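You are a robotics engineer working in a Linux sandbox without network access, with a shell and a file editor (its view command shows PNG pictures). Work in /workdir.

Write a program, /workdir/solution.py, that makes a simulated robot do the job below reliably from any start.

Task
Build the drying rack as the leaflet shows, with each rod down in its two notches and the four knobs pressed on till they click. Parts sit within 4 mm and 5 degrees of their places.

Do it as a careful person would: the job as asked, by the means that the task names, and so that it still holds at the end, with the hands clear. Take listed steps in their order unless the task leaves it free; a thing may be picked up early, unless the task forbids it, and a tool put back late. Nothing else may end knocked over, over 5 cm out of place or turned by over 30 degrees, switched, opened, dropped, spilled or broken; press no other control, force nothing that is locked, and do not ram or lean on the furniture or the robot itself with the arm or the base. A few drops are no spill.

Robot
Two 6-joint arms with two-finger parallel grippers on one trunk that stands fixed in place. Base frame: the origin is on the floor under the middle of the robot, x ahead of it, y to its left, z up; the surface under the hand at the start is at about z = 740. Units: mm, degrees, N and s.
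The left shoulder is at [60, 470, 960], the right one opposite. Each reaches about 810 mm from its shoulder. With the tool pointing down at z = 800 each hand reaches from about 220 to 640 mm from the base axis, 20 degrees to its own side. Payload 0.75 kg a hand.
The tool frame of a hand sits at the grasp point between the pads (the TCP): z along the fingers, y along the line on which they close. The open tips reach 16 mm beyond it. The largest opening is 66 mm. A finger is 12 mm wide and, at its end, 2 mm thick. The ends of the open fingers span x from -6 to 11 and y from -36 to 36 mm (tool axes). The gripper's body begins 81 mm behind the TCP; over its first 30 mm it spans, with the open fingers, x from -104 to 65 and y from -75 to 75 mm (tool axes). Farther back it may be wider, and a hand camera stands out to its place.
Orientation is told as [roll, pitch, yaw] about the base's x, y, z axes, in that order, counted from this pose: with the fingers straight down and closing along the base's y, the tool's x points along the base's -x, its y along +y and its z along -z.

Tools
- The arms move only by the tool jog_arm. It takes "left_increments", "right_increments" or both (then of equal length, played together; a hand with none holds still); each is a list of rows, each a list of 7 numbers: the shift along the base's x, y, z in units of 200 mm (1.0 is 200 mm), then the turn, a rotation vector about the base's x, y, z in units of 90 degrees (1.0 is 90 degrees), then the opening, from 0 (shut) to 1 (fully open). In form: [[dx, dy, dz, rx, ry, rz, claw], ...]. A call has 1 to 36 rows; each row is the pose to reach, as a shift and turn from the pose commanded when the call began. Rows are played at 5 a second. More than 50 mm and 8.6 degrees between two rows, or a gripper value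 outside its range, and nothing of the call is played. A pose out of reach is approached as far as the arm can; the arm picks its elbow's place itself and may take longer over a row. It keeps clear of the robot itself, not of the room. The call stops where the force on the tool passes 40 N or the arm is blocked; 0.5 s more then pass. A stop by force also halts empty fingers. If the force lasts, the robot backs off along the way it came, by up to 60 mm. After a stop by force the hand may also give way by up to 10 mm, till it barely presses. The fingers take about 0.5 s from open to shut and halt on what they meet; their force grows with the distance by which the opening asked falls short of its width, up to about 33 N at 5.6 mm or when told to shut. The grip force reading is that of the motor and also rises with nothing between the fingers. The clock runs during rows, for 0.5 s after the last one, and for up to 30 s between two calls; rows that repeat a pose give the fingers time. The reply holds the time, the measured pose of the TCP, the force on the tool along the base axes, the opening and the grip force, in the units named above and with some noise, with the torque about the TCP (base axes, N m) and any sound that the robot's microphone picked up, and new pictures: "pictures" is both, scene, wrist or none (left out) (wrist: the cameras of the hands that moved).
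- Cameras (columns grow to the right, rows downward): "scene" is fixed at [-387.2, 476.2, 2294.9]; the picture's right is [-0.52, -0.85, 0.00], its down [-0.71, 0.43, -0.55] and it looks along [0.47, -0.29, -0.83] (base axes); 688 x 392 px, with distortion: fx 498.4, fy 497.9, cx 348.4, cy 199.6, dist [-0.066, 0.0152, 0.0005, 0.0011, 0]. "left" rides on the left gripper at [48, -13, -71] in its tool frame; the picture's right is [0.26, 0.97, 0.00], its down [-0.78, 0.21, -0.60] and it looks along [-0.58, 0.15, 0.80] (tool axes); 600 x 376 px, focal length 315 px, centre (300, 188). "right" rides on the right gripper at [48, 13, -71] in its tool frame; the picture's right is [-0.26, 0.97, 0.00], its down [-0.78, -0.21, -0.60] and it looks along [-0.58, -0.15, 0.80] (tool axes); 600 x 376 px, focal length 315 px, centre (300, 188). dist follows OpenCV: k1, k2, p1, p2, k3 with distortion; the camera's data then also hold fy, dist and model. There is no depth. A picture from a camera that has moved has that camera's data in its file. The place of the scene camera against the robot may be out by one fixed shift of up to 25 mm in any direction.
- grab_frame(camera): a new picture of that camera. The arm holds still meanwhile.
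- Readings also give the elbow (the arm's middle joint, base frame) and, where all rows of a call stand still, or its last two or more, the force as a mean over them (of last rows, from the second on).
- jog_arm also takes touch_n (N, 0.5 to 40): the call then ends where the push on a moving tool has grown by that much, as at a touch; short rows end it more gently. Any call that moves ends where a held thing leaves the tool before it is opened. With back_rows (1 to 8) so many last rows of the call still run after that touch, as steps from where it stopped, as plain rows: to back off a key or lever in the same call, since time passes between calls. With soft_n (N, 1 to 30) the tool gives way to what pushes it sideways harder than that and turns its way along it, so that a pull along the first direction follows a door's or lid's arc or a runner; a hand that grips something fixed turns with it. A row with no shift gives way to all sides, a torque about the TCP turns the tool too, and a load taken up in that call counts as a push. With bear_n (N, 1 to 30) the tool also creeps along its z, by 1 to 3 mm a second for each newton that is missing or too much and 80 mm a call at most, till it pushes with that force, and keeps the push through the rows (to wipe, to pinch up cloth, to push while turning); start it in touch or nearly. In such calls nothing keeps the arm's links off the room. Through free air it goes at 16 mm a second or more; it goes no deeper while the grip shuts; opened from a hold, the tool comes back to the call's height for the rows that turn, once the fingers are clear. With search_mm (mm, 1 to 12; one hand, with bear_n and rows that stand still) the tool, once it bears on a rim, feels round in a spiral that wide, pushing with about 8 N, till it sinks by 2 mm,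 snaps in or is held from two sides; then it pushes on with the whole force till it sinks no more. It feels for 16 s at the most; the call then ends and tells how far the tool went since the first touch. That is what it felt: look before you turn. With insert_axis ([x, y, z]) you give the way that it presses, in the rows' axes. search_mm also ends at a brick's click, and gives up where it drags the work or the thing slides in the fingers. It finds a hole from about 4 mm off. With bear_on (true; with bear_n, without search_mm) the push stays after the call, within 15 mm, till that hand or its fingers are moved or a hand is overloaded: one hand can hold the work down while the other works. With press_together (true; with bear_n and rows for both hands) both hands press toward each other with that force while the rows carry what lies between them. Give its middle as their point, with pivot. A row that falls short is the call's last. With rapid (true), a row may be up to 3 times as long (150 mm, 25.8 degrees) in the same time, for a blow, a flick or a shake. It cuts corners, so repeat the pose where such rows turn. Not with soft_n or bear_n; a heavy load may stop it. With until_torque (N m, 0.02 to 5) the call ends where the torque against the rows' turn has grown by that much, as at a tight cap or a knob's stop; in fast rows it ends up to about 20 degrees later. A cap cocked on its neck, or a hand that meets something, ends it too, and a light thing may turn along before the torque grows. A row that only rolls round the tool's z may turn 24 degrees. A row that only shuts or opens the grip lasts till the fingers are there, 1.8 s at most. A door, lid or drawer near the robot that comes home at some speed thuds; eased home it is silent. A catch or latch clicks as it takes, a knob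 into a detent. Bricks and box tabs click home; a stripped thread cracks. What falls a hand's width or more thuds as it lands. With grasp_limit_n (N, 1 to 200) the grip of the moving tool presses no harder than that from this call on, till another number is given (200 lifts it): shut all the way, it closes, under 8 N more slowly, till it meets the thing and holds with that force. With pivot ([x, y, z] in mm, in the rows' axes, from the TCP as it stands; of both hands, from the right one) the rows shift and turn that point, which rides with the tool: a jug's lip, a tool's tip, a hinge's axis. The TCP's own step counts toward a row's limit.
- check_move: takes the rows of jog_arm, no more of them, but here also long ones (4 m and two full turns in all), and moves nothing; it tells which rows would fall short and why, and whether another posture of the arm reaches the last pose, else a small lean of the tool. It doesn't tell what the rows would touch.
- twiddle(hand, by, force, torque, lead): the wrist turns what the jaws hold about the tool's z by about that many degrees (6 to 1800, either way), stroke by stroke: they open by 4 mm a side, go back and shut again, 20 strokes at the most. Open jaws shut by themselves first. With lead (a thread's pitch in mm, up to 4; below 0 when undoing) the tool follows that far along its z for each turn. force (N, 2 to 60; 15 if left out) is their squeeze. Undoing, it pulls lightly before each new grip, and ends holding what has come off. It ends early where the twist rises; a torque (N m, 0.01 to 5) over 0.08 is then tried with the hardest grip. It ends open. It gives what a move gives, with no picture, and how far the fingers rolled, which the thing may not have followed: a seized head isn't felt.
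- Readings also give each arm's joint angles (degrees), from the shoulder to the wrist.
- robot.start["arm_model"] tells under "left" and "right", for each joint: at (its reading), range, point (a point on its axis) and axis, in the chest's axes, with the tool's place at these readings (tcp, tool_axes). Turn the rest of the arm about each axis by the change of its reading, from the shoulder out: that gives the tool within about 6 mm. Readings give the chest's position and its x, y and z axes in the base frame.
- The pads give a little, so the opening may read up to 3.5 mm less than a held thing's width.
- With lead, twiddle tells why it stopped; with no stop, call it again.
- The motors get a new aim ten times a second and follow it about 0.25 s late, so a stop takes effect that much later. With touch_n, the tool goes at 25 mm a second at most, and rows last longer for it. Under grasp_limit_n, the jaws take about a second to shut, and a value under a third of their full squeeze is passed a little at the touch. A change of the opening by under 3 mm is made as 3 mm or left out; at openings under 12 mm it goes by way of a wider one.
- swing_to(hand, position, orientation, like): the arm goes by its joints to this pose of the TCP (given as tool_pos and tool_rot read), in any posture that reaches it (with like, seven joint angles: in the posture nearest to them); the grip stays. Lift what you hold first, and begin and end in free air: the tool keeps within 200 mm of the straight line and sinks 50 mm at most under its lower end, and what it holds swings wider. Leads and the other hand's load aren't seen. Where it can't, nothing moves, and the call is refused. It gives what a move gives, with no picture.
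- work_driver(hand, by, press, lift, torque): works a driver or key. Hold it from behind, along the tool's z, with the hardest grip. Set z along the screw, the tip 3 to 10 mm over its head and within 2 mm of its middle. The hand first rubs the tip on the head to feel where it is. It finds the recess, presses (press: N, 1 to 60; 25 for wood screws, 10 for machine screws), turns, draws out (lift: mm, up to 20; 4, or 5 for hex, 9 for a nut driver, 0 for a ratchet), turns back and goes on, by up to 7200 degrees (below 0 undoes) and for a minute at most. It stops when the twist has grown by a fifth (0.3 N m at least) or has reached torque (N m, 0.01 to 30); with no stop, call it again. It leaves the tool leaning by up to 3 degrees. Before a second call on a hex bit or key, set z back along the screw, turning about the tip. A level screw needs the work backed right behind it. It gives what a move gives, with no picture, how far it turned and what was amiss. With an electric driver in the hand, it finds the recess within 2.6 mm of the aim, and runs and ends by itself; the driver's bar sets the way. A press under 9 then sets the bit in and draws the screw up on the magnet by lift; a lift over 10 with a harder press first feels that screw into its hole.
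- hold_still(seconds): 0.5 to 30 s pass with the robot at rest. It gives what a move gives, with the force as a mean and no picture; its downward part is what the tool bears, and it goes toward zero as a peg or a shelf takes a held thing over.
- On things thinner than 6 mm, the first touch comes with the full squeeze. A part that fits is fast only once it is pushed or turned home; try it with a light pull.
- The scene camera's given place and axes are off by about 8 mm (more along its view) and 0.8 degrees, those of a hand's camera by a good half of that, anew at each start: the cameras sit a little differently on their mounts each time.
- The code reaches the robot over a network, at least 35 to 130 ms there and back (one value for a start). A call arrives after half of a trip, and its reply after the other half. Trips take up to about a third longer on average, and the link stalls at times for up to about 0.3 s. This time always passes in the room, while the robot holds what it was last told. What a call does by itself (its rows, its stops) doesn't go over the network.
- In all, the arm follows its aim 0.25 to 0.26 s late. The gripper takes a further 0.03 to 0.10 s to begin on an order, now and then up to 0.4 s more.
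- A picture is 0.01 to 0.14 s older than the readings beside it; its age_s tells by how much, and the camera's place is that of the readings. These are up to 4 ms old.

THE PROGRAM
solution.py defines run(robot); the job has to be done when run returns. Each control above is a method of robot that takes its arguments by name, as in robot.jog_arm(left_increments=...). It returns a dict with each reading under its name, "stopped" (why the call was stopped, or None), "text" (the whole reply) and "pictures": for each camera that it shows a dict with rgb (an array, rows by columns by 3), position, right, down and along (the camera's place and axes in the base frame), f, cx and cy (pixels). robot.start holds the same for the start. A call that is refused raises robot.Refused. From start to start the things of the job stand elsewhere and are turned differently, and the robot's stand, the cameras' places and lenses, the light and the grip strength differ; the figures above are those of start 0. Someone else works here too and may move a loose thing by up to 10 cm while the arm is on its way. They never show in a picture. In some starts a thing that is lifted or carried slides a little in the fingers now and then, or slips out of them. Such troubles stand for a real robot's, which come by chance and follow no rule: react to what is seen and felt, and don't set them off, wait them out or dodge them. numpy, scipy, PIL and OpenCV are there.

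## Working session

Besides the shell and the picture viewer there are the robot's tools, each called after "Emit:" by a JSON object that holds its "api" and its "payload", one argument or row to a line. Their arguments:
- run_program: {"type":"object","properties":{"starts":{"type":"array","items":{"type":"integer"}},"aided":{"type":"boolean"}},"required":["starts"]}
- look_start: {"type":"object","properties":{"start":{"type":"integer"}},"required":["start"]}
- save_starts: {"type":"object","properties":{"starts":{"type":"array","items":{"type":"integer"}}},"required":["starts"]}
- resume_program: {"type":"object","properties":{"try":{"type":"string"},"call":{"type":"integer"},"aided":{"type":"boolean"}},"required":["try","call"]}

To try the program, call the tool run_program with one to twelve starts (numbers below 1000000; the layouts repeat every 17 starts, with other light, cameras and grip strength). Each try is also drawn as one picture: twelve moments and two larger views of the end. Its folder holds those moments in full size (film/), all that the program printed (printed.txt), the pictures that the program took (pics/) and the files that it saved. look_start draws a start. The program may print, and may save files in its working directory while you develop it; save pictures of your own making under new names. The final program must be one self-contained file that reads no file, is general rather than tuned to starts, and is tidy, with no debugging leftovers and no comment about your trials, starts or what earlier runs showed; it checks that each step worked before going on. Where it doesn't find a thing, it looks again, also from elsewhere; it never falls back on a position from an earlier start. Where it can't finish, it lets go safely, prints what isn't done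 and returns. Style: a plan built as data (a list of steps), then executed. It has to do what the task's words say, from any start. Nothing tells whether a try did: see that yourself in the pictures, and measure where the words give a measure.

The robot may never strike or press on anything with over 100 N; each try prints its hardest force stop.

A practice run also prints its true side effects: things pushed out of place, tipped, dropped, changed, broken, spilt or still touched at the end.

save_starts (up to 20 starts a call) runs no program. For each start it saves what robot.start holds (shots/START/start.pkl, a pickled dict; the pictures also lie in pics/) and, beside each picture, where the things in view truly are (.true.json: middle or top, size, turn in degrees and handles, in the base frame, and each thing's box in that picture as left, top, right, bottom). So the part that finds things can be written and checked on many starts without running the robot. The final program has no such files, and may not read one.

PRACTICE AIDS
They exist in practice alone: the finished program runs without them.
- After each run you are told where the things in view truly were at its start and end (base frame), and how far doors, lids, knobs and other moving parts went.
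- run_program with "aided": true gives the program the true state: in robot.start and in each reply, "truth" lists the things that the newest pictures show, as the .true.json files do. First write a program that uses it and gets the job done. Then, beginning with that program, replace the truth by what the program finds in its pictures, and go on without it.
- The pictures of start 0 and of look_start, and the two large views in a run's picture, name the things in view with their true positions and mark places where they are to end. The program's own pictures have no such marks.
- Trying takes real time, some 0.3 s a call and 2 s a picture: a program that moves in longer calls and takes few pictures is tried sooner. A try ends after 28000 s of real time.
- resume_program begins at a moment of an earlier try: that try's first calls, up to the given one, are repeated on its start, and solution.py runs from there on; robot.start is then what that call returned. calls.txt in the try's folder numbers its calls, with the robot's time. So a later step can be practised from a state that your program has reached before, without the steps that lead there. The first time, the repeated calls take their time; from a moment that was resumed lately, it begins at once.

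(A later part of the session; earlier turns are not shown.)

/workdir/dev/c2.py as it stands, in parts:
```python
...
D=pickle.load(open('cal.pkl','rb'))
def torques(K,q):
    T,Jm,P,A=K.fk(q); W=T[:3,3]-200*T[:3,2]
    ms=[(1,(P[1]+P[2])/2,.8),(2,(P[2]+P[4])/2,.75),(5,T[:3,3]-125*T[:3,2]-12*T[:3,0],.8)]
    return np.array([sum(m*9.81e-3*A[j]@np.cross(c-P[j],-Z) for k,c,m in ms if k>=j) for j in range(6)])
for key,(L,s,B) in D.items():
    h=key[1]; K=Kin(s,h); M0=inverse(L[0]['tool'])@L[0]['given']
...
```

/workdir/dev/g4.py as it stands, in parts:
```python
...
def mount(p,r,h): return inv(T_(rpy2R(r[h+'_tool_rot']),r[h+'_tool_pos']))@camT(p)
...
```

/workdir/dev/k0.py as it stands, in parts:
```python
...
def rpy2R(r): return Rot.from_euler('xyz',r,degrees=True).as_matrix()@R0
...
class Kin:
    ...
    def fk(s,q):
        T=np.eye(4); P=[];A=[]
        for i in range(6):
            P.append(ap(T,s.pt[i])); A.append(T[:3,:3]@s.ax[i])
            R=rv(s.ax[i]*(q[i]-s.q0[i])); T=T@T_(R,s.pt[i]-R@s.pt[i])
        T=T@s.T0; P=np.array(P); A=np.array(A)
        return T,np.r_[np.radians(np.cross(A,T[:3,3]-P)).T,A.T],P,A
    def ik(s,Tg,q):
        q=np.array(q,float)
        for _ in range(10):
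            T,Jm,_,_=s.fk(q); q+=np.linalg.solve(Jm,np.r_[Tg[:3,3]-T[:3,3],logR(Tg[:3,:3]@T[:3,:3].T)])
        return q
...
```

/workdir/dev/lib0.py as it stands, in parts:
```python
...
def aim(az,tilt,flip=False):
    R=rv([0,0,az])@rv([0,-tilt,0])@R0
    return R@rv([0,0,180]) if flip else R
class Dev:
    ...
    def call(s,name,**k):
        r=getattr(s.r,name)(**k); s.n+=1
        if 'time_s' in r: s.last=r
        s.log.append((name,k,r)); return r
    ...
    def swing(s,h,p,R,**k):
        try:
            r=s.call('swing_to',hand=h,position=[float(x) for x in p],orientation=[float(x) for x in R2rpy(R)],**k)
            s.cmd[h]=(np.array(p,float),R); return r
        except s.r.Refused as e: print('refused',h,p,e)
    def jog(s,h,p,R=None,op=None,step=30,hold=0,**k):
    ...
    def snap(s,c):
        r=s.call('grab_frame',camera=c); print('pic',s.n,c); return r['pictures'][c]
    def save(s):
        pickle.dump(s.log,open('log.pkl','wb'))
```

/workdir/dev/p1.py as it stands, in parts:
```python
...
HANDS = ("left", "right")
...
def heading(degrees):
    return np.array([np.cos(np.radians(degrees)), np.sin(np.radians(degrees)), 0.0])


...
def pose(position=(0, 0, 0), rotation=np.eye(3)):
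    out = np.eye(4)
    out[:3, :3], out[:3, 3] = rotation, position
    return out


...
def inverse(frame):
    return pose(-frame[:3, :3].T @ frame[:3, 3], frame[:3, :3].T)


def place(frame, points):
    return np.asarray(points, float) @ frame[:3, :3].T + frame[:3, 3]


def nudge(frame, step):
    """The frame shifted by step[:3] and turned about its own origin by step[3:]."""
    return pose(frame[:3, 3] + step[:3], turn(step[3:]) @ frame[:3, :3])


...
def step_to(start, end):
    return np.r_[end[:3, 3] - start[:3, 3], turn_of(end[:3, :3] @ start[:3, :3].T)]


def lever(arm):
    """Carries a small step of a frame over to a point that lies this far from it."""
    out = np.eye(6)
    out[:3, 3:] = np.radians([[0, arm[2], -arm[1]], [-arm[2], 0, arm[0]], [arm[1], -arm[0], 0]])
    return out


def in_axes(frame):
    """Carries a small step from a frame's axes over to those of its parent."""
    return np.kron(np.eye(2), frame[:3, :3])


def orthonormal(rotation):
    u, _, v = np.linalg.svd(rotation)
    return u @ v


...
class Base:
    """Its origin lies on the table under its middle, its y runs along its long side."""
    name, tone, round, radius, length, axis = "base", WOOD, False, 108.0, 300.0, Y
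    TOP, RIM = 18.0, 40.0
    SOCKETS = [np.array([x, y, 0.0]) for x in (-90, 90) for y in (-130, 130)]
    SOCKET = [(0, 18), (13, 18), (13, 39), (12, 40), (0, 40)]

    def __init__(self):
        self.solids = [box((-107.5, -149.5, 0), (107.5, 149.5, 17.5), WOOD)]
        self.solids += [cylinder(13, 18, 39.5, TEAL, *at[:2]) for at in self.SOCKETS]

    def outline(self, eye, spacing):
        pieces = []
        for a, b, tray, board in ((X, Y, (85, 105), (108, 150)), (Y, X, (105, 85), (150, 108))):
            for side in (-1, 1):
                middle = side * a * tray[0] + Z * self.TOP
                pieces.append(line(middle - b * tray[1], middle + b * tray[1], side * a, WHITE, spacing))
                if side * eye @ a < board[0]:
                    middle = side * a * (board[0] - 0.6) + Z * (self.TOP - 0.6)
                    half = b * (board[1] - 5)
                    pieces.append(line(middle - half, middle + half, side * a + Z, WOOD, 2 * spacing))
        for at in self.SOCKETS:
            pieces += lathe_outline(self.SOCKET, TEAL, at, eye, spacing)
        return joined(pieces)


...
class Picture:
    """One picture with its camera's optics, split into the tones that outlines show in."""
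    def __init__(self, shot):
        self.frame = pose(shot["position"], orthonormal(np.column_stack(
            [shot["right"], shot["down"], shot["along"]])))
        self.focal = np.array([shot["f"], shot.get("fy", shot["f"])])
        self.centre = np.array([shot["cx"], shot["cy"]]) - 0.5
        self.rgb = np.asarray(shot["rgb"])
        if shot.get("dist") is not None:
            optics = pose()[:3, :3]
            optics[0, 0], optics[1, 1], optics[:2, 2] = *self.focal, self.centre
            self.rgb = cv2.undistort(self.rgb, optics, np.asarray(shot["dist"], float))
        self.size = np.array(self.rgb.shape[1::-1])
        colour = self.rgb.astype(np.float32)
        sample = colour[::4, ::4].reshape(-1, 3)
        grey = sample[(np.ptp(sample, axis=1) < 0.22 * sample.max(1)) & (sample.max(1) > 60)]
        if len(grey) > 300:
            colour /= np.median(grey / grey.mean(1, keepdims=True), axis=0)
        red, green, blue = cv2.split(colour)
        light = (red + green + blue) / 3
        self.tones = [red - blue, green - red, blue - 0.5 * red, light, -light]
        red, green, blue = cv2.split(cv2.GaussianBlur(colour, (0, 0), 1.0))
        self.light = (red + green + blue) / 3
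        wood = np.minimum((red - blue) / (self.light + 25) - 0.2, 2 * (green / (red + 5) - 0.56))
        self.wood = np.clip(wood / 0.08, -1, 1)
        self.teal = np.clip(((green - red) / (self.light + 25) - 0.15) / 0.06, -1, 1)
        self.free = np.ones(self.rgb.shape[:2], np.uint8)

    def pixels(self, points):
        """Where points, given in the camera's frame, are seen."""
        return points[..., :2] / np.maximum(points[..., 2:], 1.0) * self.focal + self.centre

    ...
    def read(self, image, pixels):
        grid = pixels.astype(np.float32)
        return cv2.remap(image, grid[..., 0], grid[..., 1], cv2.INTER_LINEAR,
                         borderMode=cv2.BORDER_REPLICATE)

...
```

```bash
cd /workdir/dev; python3 - <<'E'
s=open('p1.py').read()
s=s.replace('''self.centre = np.array([shot["cx"], shot["cy"]]) - 0.5''','''self.centre = np.array([shot["cx"] - 0.5, shot["cy"] - 1.0])''')
s=s.replace("TOP, RIM = 18.0, 40.0","TOP, RIM = 18.1, 40.0").replace("SOCKET = [(0, 18), (13, 18), (13, 39), (12, 40), (0, 40)]","SOCKET = [(0, 17.5), (13, 17.5), (13, 39), (12, 40), (0, 40)]")
s=s.replace("((X, Y, (85, 105), (108, 150)), (Y, X, (105, 85), (150, 108)))","((X, Y, (85.3, 105.3), (108, 150)), (Y, X, (105.3, 85.3), (150, 108)))")
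s=s.replace("side * a * (board[0] - 0.6) + Z * (self.TOP - 0.6)","side * a * (board[0] - 0.3) + Z * (self.TOP - 1.4)").replace("(107.5, 149.5, 17.5)","(107.5, 149.5, 17)")
open('p1.py','w').write(s)
E
timeout 300 python3 c1.py >/dev/null; cat > c4.py <<'E'
exec(open('c2.py').read().split("for key,")[0])
for key,(L,s,B) in D.items():
    h=key[1]; K=Kin(s,h)
    Ms=[inverse(l['tool'])@l['given'] for l in L]; M0=pose(np.mean([m[:3,3] for m in Ms],0),orthonormal(np.mean([m[:3,:3] for m in Ms],0)))
    for l in L: l['qt']=K.ik(l['tool'],l['q']); l['dg']=step_to(l['tool']@M0,l['given']); l['tau']=torques(K,l['q'])
    for name in('off','flex','given'):
        x=np.zeros(23)
        for it in range(3):
            H=np.diag(np.r_[np.full(6,1/4),np.full(3,1/25),np.full(3,4),1,1,4,np.full(6,1e6 if name=='off' else 4),np.full(2,1 if name=='given' else 1e8)]); g=-H@x; R=[]
            for l in L:
                T,Jm,_,_=K.fk(l['qt']+x[:6]+x[15:21]*l['tau']); cam=nudge(T@nudge(M0,x[6:12]),l['dg']*np.repeat(x[21:],3))
                db=np.r_[x[12:14],0,0,0,x[14]]; meas=nudge(B,db)@inverse(B)@l['cam']; LJ=lever(cam[:3,3]-T[:3,3])@Jm
                A=np.c_[LJ,in_axes(T),-lever(cam[:3,3]-B[:3,3])[:,[0,1,5]],LJ*l['tau'],np.r_[l['dg'][:3],0,0,0],np.r_[0,0,0,l['dg'][3:]]]; r=step_to(cam,meas)
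                W=np.linalg.inv(l['cov']*9+np.diag([.3,.3,.3,.05,.05,.05])**2); H=H+A.T@W@A; g=g+A.T@W@r; R.append(lever(B[:3,3]-cam[:3,3])@r)
            x+=np.linalg.solve(H,g)
        print(key,name,'rms at base',np.sqrt(np.mean(np.square(R),0)),x[15:] if name!='off' else x[:12])
    if key==(26,'left'):
        for l,r in list(zip(L,R))[:12]: print(l['prev'][:4],l['q'],l['dg'],r)
E
timeout 300 python3 c4.py
```

```text
(0, 'left') off rms at base [0.29 0.24 0.57 0.11 0.13 0.05] [ 1.19  0.43 -0.57 -2.97  0.26  0.27  2.76  0.32 -1.79 -0.2   0.   -0.03]
(0, 'left') flex rms at base [0.27 0.24 0.41 0.09 0.1  0.04] [ 0.   -0.01  0.03  0.48  0.21  0.25 -0.    0.  ]
(0, 'left') given rms at base [0.26 0.24 0.39 0.08 0.1  0.03] [ 0.   -0.01  0.02  0.43  0.23  0.21  0.14  0.81]
(0, 'right') off rms at base [0.24 0.39 0.61 0.14 0.14 0.04] [ 0.34  0.04 -0.2   0.55 -1.37  4.12  1.42 -3.1  -0.37 -0.38  0.26  0.29]
(0, 'right') flex rms at base [0.25 0.43 0.43 0.12 0.12 0.05] [ 0.   -0.    0.01  0.37 -0.06 -0.1   0.    0.  ]
(0, 'right') given rms at base [0.19 0.4  0.43 0.12 0.12 0.05] [ 0.   -0.    0.03  0.41 -0.05 -0.11  0.42  0.66]
(7, 'left') off rms at base [0.32 0.42 0.53 0.15 0.15 0.06] [ 0.89  0.24  0.24 -1.29 -2.42 -1.6  -0.12  2.71  0.16 -0.5   0.53  0.08]
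(7, 'left') flex rms at base [0.32 0.41 0.55 0.15 0.15 0.06] [ 0.    0.02  0.02 -0.06  0.1   0.16 -0.    0.  ]
(7, 'left') given rms at base [0.25 0.35 0.52 0.14 0.13 0.05] [ 0.    0.02  0.   -0.03  0.06  0.2   0.22  1.09]
(7, 'right') off rms at base [0.27 0.23 0.31 0.13 0.14 0.07] [-0.45 -0.49  0.62  1.11 -0.53 -0.58 -4.84  0.34  6.65 -0.33 -0.   -0.05]
(7, 'right') flex rms at base [0.26 0.22 0.32 0.13 0.13 0.08] [ 0.    0.   -0.01  0.07 -0.14 -0.27  0.    0.  ]
(7, 'right') given rms at base [0.24 0.21 0.32 0.13 0.13 0.08] [ 0.   -0.    0.01  0.1  -0.13 -0.26  0.53  0.12]
(26, 'left') off rms at base [0.43 0.33 0.71 0.15 0.2  0.06] [ 1.07  0.27 -0.53 -0.43 -2.1   0.96  0.58 -3.54  2.06  0.39 -0.08 -0.03]
(26, 'left') flex rms at base [0.45 0.32 0.54 0.13 0.17 0.07] [ 0.   -0.01  0.06  0.41 -0.16 -0.    0.    0.  ]
(26, 'left') given rms at base [0.45 0.31 0.55 0.12 0.16 0.07] [ 0.   -0.01  0.07  0.43 -0.16 -0.01  0.3   0.26]
hold [ 53.9  22.4  83.1  -5.7  56.7 137.9] [-0.01 -1.35  0.18 -0.07  0.04 -0.07] [-0.07  0.13 -0.05  0.08 -0.02 -0.11]
hold [  30.7   32.7   54.8 -154.5  -85.1   -2.6] [-0.15 -0.9   0.37 -0.11  0.03 -0.03] [-0.45 -0.11 -0.68 -0.14 -0.03  0.02]
hold [  42.5   26.1   74.8 -156.8  -65.   -91.5] [-0.19 -1.03  0.47 -0.13  0.05 -0.01] [-0.18  0.24  0.53 -0.11 -0.09  0.01]
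hold [  28.4  -21.3  149.2 -106.5  -42.2  149.2] [-0.38 -0.76 -0.08 -0.16  0.01 -0.02] [ 0.97 -0.39 -0.3  -0.11 -0.12  0.11]
jog_ [  28.9  -26.9  151.6 -107.8  -39.2  152.9] [-0.81 -0.95  0.1  -0.13 -0.02 -0.07] [ 0.83 -0.42 -0.57 -0.   -0.11  0.12]
jog_ [  33.3  -23.5  149.2 -109.7  -38.8  156.2] [-0.41 -1.04  0.29 -0.06  0.08 -0.04] [ 0.74 -0.5  -0.01 -0.07 -0.15  0.07]
hold [ 46.5  24.8  66.6  -0.1  89.7 -75.6] [-0.4  -0.86  0.41 -0.07  0.08  0.01] [-0.14 -0.16 -0.68 -0.14  0.    0.05]
hold [56.8 43.8 43.7 -1.3 95.1 55.5] [-0.48 -1.54  0.32 -0.18  0.07  0.02] [-0.15  0.14  0.13 -0.19  0.33 -0.  ]
hold [ 34.8   4.4 112.6  36.   37.  149.6] [ 0.24 -0.75 -0.01 -0.14  0.01 -0.  ] [ 0.56 -0.02 -0.04 -0.   -0.09  0.04]
hold [ 57.   27.4  72.1  -1.   79.5 -38. ] [-0.48 -1.08  0.17 -0.04  0.07 -0.04] [-0.15 -0.14 -0.33 -0.17  0.05 -0.  ]
jog_ [ 58.   25.9  75.2  -2.2  79.2 -37.8] [-0.48 -1.09  0.2  -0.13  0.05  0.02] [ 0.09 -0.33 -0.06 -0.17  0.11  0.04]
jog_ [ 56.2  28.5  70.9  -0.8  79.2 -39.7] [-0.61 -1.02  0.21 -0.11  0.02 -0.01] [ 0.12 -0.31 -0.18 -0.29 -0.02 -0.01]
(26, 'right') off rms at base [0.36 0.38 0.39 0.12 0.22 0.06] [-0.93  0.09  0.23  0.5   2.17  0.42  2.81  0.77 -9.13  0.35 -0.55  0.03]
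(26, 'right') flex rms at base [0.33 0.41 0.4  0.11 0.22 0.06] [ 0.    0.02  0.08 -0.03  0.15 -0.3   0.    0.  ]
(26, 'right') given rms at base [0.28 0.36 0.38 0.08 0.21 0.04] [ 0.    0.01  0.01 -0.1   0.15 -0.07  0.78  1.34]
```

```bash
cd /workdir/dev
cat > c5.py <<'E'
exec(open('c2.py').read().split("for key,")[0])
from k0 import rpy2R,J
for run in('005_start0','007_start0','007_start7','007_start26'):
  log=pickle.load(open(f'../runs/{run}/log.pkl','rb'))
  for h in HANDS:
    K=Kin(log[0][2],h); cmd=None; rows=[]; qp=None
    for i,(n,k,r) in enumerate(log):
        if n=='swing_to' and k['hand']==h: cmd=pose(k['position'],rpy2R(k['orientation']))
        elif n=='jog_arm' and h+'_increments' in k and cmd is not None:
            w=np.array(k[h+'_increments'][-1]); cmd=nudge(cmd,np.r_[w[:3]*200,w[3:6]*90])
        else: continue
        if log[i+1:] and log[i+1][0]=='hold_still': r=log[i+1][2]
        q=np.array(r[h+'_joint angles'])[J]; T=pose(r[h+'_tool_pos'],rpy2R(r[h+'_tool_rot'])); qt=K.ik(T,q); q=np.clip(qt,q-.05,q+.05); qc=K.ik(cmd,q); Jm=K.fk(q)[1]
        tau=np.degrees(Jm[:3]).T@np.array(r[h+'_contact_force'])/1000+Jm[3:].T@np.array(r[h+'_wrist_torque'])
        if qp is not None and abs(q[4])>12: rows.append((q-qc,q-qp,tau,torques(K,q),np.full(6,n=='swing_to')))
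        qp=q
    e,dq,tau,g,sw=[np.array(a) for a in zip(*rows)]
    print(run,h,len(e))
    for j in range(6):
        c=np.linalg.lstsq(np.c_[e[:,j],g[:,j],np.ones(len(e))],tau[:,j],rcond=None)[0]; s=f'   J{j+1} K {c[0]:.2f} Nm/deg |g| {abs(g[:,j]).mean():.2f}'
        for nm,m in(('jog',(abs(dq[:,j])>.15)&~sw[:,j]),('swing',(abs(dq[:,j])>2)&sw[:,j])):
            if m.sum()>8:
                A=np.c_[g[m,j],-np.sign(dq[m,j]),-np.sign(dq[m,j])*abs(g[m,j])]; c=np.linalg.solve(A.T@A+np.diag([.1,0,.1]),A.T@e[m,j])
                s+=f' | {nm} sag/g {c[0]:.3f} band {c[1]:.2f}+{c[2]:.3f}g res {np.std(e[m,j]-A@c):.2f}'
        if j>0 or h=='left': print(s)
E
timeout 300 python3 c5.py
```

```text
005_start0 left 108
   J1 K 0.17 Nm/deg |g| 0.00 | jog sag/g 0.000 band 0.17+0.000g res 0.14
   J2 K 0.53 Nm/deg |g| 4.84 | jog sag/g 0.168 band -0.15+0.144g res 0.27
   J3 K 1.57 Nm/deg |g| 3.24 | jog sag/g 0.144 band 0.05+0.095g res 0.19
   J4 K 0.01 Nm/deg |g| 0.01 | jog sag/g -1.444 band 0.06+0.203g res 0.78
   J5 K -0.79 Nm/deg |g| 0.29 | jog sag/g 0.379 band 0.12+-0.013g res 0.16
   J6 K 0.01 Nm/deg |g| 0.00 | jog sag/g 0.151 band 0.09+-0.018g res 0.88
005_start0 right 108
   J2 K 0.04 Nm/deg |g| 6.20 | jog sag/g 0.140 band 1.11+-0.069g res 0.08
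   J3 K 2.07 Nm/deg |g| 3.37 | jog sag/g 0.181 band 0.67+-0.122g res 0.17
   J4 K -1.00 Nm/deg |g| 0.06
   J5 K -1.13 Nm/deg |g| 0.06 | jog sag/g -1.748 band 0.17+0.064g res 0.10
   J6 K 0.04 Nm/deg |g| 0.00 | jog sag/g -0.071 band 0.18+0.014g res 0.10
007_start0 left 52
   J1 K 0.15 Nm/deg |g| 0.00 | jog sag/g 0.000 band 0.14+0.000g res 0.17 | swing sag/g 0.000 band 0.14+0.000g res 0.08
   J2 K 0.02 Nm/deg |g| 6.81 | jog sag/g 0.019 band 0.29+0.158g res 1.68 | swing sag/g 0.162 band 0.43+0.051g res 0.12
   J3 K 0.07 Nm/deg |g| 3.35 | jog sag/g 0.441 band 0.62+0.086g res 3.04 | swing sag/g 0.130 band 0.51+-0.045g res 0.15
   J4 K -0.06 Nm/deg |g| 0.13 | jog sag/g 0.940 band 0.07+-0.014g res 0.27 | swing sag/g 0.671 band 0.17+0.153g res 0.23
   J5 K -0.02 Nm/deg |g| 0.14 | jog sag/g 0.732 band 0.65+-2.029g res 1.66 | swing sag/g 0.163 band 0.10+0.390g res 0.17
   J6 K -0.00 Nm/deg |g| 0.02 | jog sag/g 0.273 band 0.08+0.126g res 0.35 | swing sag/g 0.705 band 0.24+0.069g res 0.22
007_start0 right 47
   J2 K -0.04 Nm/deg |g| 6.12 | jog sag/g 0.153 band 0.14+0.103g res 0.24 | swing sag/g 0.172 band 0.10+0.088g res 0.25
   J3 K 1.51 Nm/deg |g| 3.36 | jog sag/g 0.169 band 0.93+-0.168g res 0.42 | swing sag/g 0.130 band 0.36+-0.036g res 0.17
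   J4 K -0.03 Nm/deg |g| 0.15 | jog sag/g 0.716 band 0.08+0.158g res 0.19 | swing sag/g 0.154 band 0.09+0.199g res 0.19
   J5 K -0.37 Nm/deg |g| 0.10 | jog sag/g 0.104 band 0.11+0.488g res 0.24 | swing sag/g 0.048 band 0.16+0.086g res 0.17
   J6 K 0.02 Nm/deg |g| 0.02 | jog sag/g -0.049 band 0.15+-0.303g res 0.23 | swing sag/g 1.080 band 0.14+-0.929g res 0.27
007_start7 left 52
   J1 K -0.08 Nm/deg |g| 0.00 | jog sag/g 0.000 band 0.18+0.000g res 0.12 | swing sag/g 0.000 band 0.10+0.000g res 0.10
   J2 K 0.07 Nm/deg |g| 6.63 | jog sag/g 0.152 band 0.22+0.081g res 0.12 | swing sag/g 0.158 band 0.23+0.083g res 0.09
   J3 K 1.89 Nm/deg |g| 3.32 | jog sag/g 0.168 band -0.45+0.265g res 0.21 | swing sag/g 0.139 band -0.11+0.155g res 0.16
   J4 K -0.04 Nm/deg |g| 0.11 | jog sag/g -0.025 band 0.08+0.530g res 0.47 | swing sag/g 0.695 band 0.12+-0.090g res 0.15
   J5 K -0.68 Nm/deg |g| 0.15 | jog sag/g -0.042 band 0.24+0.266g res 0.23 | swing sag/g 0.349 band 0.12+0.362g res 0.18
   J6 K 0.02 Nm/deg |g| 0.02 | jog sag/g 0.756 band 0.14+0.304g res 0.39 | swing sag/g 0.235 band 0.15+0.098g res 0.19
007_start7 right 47
   J2 K -0.03 Nm/deg |g| 5.27 | jog sag/g 0.155 band 0.39+0.040g res 0.13 | swing sag/g 0.168 band 0.08+0.109g res 0.10
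   J3 K 1.72 Nm/deg |g| 3.21 | jog sag/g 0.178 band 1.04+-0.224g res 0.28 | swing sag/g 0.117 band 0.14+0.104g res 0.15
   J4 K -0.02 Nm/deg |g| 0.12 | jog sag/g 0.581 band 0.11+-0.004g res 0.15 | swing sag/g 0.573 band 0.08+0.276g res 0.09
   J5 K -0.83 Nm/deg |g| 0.12 | jog sag/g 0.629 band 0.15+0.280g res 0.21 | swing sag/g 0.172 band 0.16+0.520g res 0.16
   J6 K 0.01 Nm/deg |g| 0.02 | jog sag/g -0.179 band 0.05+-0.084g res 0.14 | swing sag/g 0.571 band 0.16+-0.390g res 0.20
007_start26 left 52
   J1 K 0.15 Nm/deg |g| 0.00 | jog sag/g 0.000 band 0.12+0.000g res 0.12 | swing sag/g 0.000 band 0.16+0.000g res 0.10
   J2 K -0.10 Nm/deg |g| 6.02 | jog sag/g 0.166 band 0.02+0.108g res 0.08 | swing sag/g 0.158 band 0.22+0.075g res 0.11
   J3 K 2.01 Nm/deg |g| 3.36 | jog sag/g 0.141 band 0.86+-0.154g res 0.21 | swing sag/g 0.137 band 0.37+-0.004g res 0.17
   J4 K 0.03 Nm/deg |g| 0.13 | jog sag/g 0.327 band 0.07+0.272g res 0.30 | swing sag/g 0.787 band 0.18+-0.161g res 0.14
   J5 K -0.65 Nm/deg |g| 0.11 | jog sag/g -0.513 band 0.16+0.477g res 0.22 | swing sag/g 0.114 band 0.16+0.195g res 0.18
   J6 K 0.02 Nm/deg |g| 0.02 | jog sag/g -0.208 band 0.01+0.460g res 0.32 | swing sag/g 0.006 band 0.17+0.004g res 0.18
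007_start26 right 52
   J2 K 0.01 Nm/deg |g| 6.71 | jog sag/g 0.160 band 0.27+0.081g res 0.08 | swing sag/g 0.161 band -0.08+0.130g res 0.11
   J3 K 1.90 Nm/deg |g| 3.35 | jog sag/g 0.134 band 0.72+-0.092g res 0.14 | swing sag/g 0.141 band 0.07+0.106g res 0.18
   J4 K 0.01 Nm/deg |g| 0.12 | jog sag/g 0.903 band -0.07+0.443g res 0.30 | swing sag/g 0.671 band 0.08+-0.027g res 0.14
   J5 K -1.51 Nm/deg |g| 0.14 | jog sag/g 0.284 band 0.22+-0.375g res 0.15 | swing sag/g 0.224 band 0.29+-0.158g res 0.17
   J6 K 0.02 Nm/deg |g| 0.02 | jog sag/g 0.240 band -0.04+0.547g res 0.36 | swing sag/g -0.365 band 0.19+-0.118g res 0.18
```

```bash
cd /workdir/dev; sed -i "s/print('pic',s.n,c); //" lib0.py
cat > e4.py <<'E'
import sys; sys.path.insert(0,'/workdir/dev')
from k0 import *
def run(robot):
    import faulthandler; faulthandler.dump_traceback_later(600,exit=True,file=open('watchdog.txt','w'))
    d=Dev(robot)
    d.swing('left',[380,330,1080],aim(0,0))
    d.swing('right',[380,-330,1080],aim(0,0))
    d.swing('left',[400,200,1050],aim(-45,0))
    d.swing('right',[400,-150,1120],aim(90,70)); d.call('hold_still',seconds=.5); d.snap('right')
    for az in(0,45,90,-90):
        d.swing('left',[400,200,1050],aim(az,0)); d.call('hold_still',seconds=.5); d.snap('right')
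    d.swing('left',[400,200,1050],aim(0,0))
    d.swing('right',[400,-300,1080],aim(0,0))
    d.swing('right',[400,-150,1050],aim(140,30)); d.call('hold_still',seconds=.5); d.snap('right')
    d.swing('right',[400,-300,1080],aim(0,0))
    # press the shut fingers on the table
    d.swing('right',[420,-520,850],aim(0,0)); d.jog('right',[420,-520,775],op=0,hold=3)
    for z in list(range(765,715,-5))+list(range(720,790,10)):
        r=d.jog('right',[420,-520,z],hold=1); print(z,r['right_tool_pos'],r['right_tool_rot'],r['right_contact_force'])
        if r['stopped']: break
    d.jog('right',[420,-520,780])
    r=d.jog('right',[420,-520,740],touch_n=4); print([l for l in r['text'].split('\n') if not l.startswith(('left','chest','right_j','right_e'))])
    r=d.call('jog_arm',right_increments=[[0,0,0,0,0,0,0]]*15,bear_n=15,pictures='none'); print([l for l in r['text'].split('\n') if not l.startswith(('left','chest','right_j','right_e'))])
    r=d.call('hold_still',seconds=1); print(r['right_tool_pos'],r['right_contact_force'])
    r=d.call('jog_arm',right_increments=[[0,0,.2,0,0,0,0]]*2,pictures='none'); print(r['right_tool_pos'],r['right_contact_force'])
    d.save(); faulthandler.cancel_dump_traceback_later()
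E
cat lib0.py e4.py > ../solution.py
cat > lf.py <<'E'
import pickle,json
from p1 import *
np.set_printoptions(suppress=True,linewidth=220,precision=0)
from scipy.optimize import least_squares
C={0:[(260,124),(344,64),(371,130),(297,181)],1:[(140,125),(299,46),None,(220,205)],2:[(100,81),(240,16),(297,120),(190,212)],3:[(323,32),(486,52),(459,145),(320,126)],4:[(426,60),(545,124),(460,245),(371,160)],5:[(162,133),(274,33),(328,120),(241,216)],6:[(162,93),(291,13),(331,107),(223,186)],7:[(101,186),(221,58),(286,152),(211,282)],8:[(435,81),(542,156),(482,241),(392,163)],9:[(454,60),(571,144),(496,226),(405,139)],10:[(163,119),(276,29),(313,120),(230,206)],11:[(420,68),(563,126),(500,241),None],12:[(424,85),(499,172),(447,224),(386,143)],13:[(203,97),(310,27),None,(238,181)],14:[(182,111),(312,48),(344,141),(237,211)],15:[(455,81),(558,182),(471,269),(397,162)],16:[(461,83),(548,177),(474,259),(406,160)]}
for i,c in C.items():
    s=pickle.load(open(f'../shots/{i}/start.pkl','rb')); p=s['pictures']['scene']; Km=np.array([[p['f'],0,p['cx']],[0,p.get('fy',p['f']),p['cy']],[0,0,1]]); pic=Picture(p); ok=[k for k in range(4) if c[k]]
    uv=cv2.undistortPoints(np.array([c[k] for k in ok],float)[:,None],Km,np.array(p.get('dist',[0]*5),float),P=Km)[:,0]
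    def cor(x):
        w=heading(x[2]+90)*x[3]/2; u=(heading(x[2])*np.sin(np.radians(x[5]))+Z*np.cos(np.radians(x[5])))*x[4]; o=np.r_[x[:2],741]; return np.array([o+w+u,o-w+u,o-w,o+w])
    x=least_squares(lambda x:np.r_[(pic.pixels(place(inverse(pic.frame),cor(x)))[ok]-uv).ravel(),(x[3:]-[400,280,35])/[30,30,5]],[600,0,0,400,280,35]).x
    t=json.load(open(f'../shots/{i}/pics/000_scene.true.json'))['things']; b=[q for q in t if q['name']=='rack base'][0]['centre']; r=sorted(q['centre'] for q in t if q['name']=='notched rail')[0]
    print(i,x,'rel base',x[:2]-b[:2],'rel rail',x[:2]-r[:2],'corners x rel base',cor(x)[2:,0]-b[0])
E
timeout 100 python3 lf.py
```

```text
0 [ 699. -124.   13.  411.  278.   36.] rel base [302. -91.] rel rail [ 214. -399.] corners x rel base [349. 256.]
1 [763. -54. -16. 620. 347.  69.] rel base [268. -58.] rel rail [ 228. -379.] corners x rel base [185. 351.]
2 [683. -66. -13. 428. 304.  30.] rel base [225. -28.] rel rail [ 198. -341.] corners x rel base [178. 273.]
3 [612. -38.   1. 421. 304.  31.] rel base [222. -50.] rel rail [ 177. -363.] corners x rel base [226. 219.]
4 [ 587. -142.    4.  394.  316.   31.] rel base [181. -46.] rel rail [ 152. -367.] corners x rel base [193. 169.]
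5 [626. -88. -17. 446. 310.  37.] rel base [219.   9.] rel rail [ 191. -313.] corners x rel base [153. 286.]
6 [657. -24. -12. 433. 306.  30.] rel base [311.  12.] rel rail [ 222. -299.] corners x rel base [266. 356.]
7 [648.  -9. -15. 428. 305.  28.] rel base [278.  81.] rel rail [ 213. -234.] corners x rel base [224. 332.]
8 [624. -18.  14. 407. 296.  30.] rel base [230. -32.] rel rail [ 189. -343.] corners x rel base [280. 181.]
9 [685.  28.   7. 459. 302.  37.] rel base [287.  13.] rel rail [ 250. -297.] corners x rel base [316. 259.]
10 [658.  20.  -8. 405. 318.  24.] rel base [315.  65.] rel rail [ 223. -255.] corners x rel base [285. 344.]
11 [602. -21.   5. 409. 310.  30.] rel base [225. -39.] rel rail [ 167. -346.] corners x rel base [245. 206.]
12 [620.  76.   8. 441. 283.  33.] rel base [226.  64.] rel rail [ 185. -249.] corners x rel base [256. 197.]
13 [ 693. -135.    4.  403.  305.   14.] rel base [297.  -0.] rel rail [ 258. -310.] corners x rel base [312. 282.]
14 [641. -27. -19. 403. 320.  30.] rel base [236.  53.] rel rail [ 206. -252.] corners x rel base [169. 302.]
15 [ 679. -114.   17.  426.  303.   30.] rel base [235. -30.] rel rail [ 194. -339.] corners x rel base [298. 172.]
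16 [644.  18.   8. 440. 304.  30.] rel base [239.  -2.] rel rail [ 209. -307.] corners x rel base [269. 209.]
```

Emit:
{"api": "run_program", "payload": {
  "starts": [0]
}}

```text
start 0: the program ran to its end; ended at 49 s after 36 calls; force stops 1, the hardest at 48 N; side effects: none; picture: runs/008_start0/film.png
truly, at the start (base frame, mm): rack base middle [397.0, -33.0, 760.0], turned -90.0 degrees; rack post middle [355.0, 349.0, 756.0], turned -90.0 degrees; rack post middle [355.0, 299.0, 756.0], turned -90.0 degrees; rack post middle [355.0, 249.0, 756.0], turned -90.0 degrees; rack post middle [355.0, 199.0, 756.0], turned -90.0 degrees; notched rail middle [485.0, 275.0, 758.0], turned 0.0 degrees; notched rail middle [533.0, 275.0, 758.0], turned 0.0 degrees; drying rod middle [425.0, -238.0, 754.0], turned -90.0 degrees; drying rod middle [425.0, -282.0, 754.0], turned -90.0 degrees; drying rod middle [425.0, -326.0, 754.0], turned -90.0 degrees; drying rod middle [425.0, -370.0, 754.0], turned -90.0 degrees; drying rod middle [425.0, -414.0, 754.0], turned -90.0 degrees; post knob middle [627.0, 367.0, 750.0], turned -128.0 degrees; post knob middle [613.0, 278.0, 751.0], turned -77.0 degrees; post knob middle [744.0, 233.0, 750.0], turned -59.0 degrees; post knob middle [641.0, 217.0, 750.0], turned 175.0 degrees
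truly, at the end (base frame, mm): rack base middle [397.0, -33.0, 760.0], turned -90.0 degrees; rack post middle [355.0, 349.0, 756.0], turned -90.0 degrees; rack post middle [355.0, 299.0, 756.0], turned -90.0 degrees; rack post middle [355.0, 249.0, 756.0], turned -90.0 degrees; rack post middle [355.0, 199.0, 756.0], turned -90.0 degrees; notched rail middle [485.0, 275.0, 758.0], turned 0.0 degrees; notched rail middle [533.0, 275.0, 758.0], turned 0.0 degrees; drying rod middle [425.0, -238.0, 754.0], turned -90.0 degrees; drying rod middle [425.0, -282.0, 754.0], turned -90.0 degrees; drying rod middle [425.0, -326.0, 754.0], turned -90.0 degrees; drying rod middle [425.0, -370.0, 754.0], turned -90.0 degrees; drying rod middle [425.0, -414.0, 754.0], turned -90.0 degrees; post knob middle [627.0, 367.0, 750.0], turned -128.0 degrees; post knob middle [613.0, 278.0, 751.0], turned -77.0 degrees; post knob middle [744.0, 233.0, 750.0], turned -59.0 degrees; post knob middle [641.0, 217.0, 750.0], turned 175.0 degrees
765 [413.8, -518.2, 763.0] [0.2, 1.2, 0.0] [-1.5, 0.8, 1.9]
760 [413.9, -518.2, 757.2] [0.2, 1.2, 0.0] [-1.4, 0.3, 1.6]
755 [414.3, -518.4, 756.0] [0.2, 1.1, 0.0] [-7.3, 0.6, 18.3]
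750 [414.5, -518.5, 755.8] [0.2, 1.0, 0.0] [-14.4, 1.1, 34.1]
stopped stopped in row 2 (right hand): the force on the tool passed its limit at 48 N (the readings are from after the stop); the commanded pose is now the measured one
745 [414.4, -517.8, 756.3] [0.2, 1.0, 0.1] [-0.3, 0.5, 3.1]
stopped stopped in row 2 (right hand): the force on the tool changed by as much as was asked; the commanded pose now lies on the row's line, as far along as the tool got
['time_s: 42.6', 'right_tool_pos: [416.2, -517.7, 756.3]', 'right_tool_rot: [0.2, 0.5, -0.1]', 'right_contact_force: [0.2, -0.8, 1.5]', 'right_wrist_torque: [-0.05, -0.09, 0.02]', 'right_finger_gap: 0.0', 'right_grip_force: 0.0', "right joints allow a turn about the tool's z of: [180.0, -160.0]", 'stops so far: 1, the hardest at 48 N', "stopped in row 2 (right hand): the force on the tool changed by as much as was asked; the commanded pose now lies on the row's line, as far along as the tool got"]
['time_s: 46.2', 'right_tool_pos: [416.5, -518.0, 756.1]', 'right_tool_rot: [0.0, 0.5, -0.1]', 'right_contact_force: [-5.8, 0.7, 17.9]', 'right_mean force: [-5.37, 0.35, 17.07]', 'right_wrist_torque: [-0.01, 0.17, 0.01]', 'right_finger_gap: 0.0', 'right_grip_force: 0.2', "right joints allow a turn about the tool's z of: [180.0, -160.0]", 'stops so far: 1, the hardest at 48 N']
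[416.4, -517.9, 756.1] [-4.4, -0.8, 16.9]
[411.8, -515.8, 784.3] [1.9, -0.5, -2.7]
```

```bash
cd /workdir; ls; ls dev runs; wc -l dev/*.py
```

```text
dev
pics
runs
shots
solution.py
start0
dev:
__pycache__
a2.py
c1.py
c2.py
c3.py
c4.py
c5.py
cal.pkl
e1.py
e2.py
e3.py
e4.py
g1.py
g2.py
g3.py
g4.py
k0.py
lf.py
lib0.py
mont.py
p1.py
t3.py
v0.py

runs:
002_start1
003_start0
004_start0
005_start0
006_start0
006_start26
006_start7
007_start0
007_start26
007_start7
008_start0
   12 dev/a2.py
   52 dev/c1.py
   27 dev/c2.py
   27 dev/c3.py
   18 dev/c4.py
   25 dev/c5.py
   28 dev/e1.py
   19 dev/e2.py
   38 dev/e3.py
   26 dev/e4.py
   37 dev/g1.py
   47 dev/g2.py
   32 dev/g3.py
   39 dev/g4.py
   35 dev/k0.py
   13 dev/lf.py
   43 dev/lib0.py
   20 dev/mont.py
  399 dev/p1.py
   21 dev/t3.py
   80 dev/v0.py
 1038 total
```

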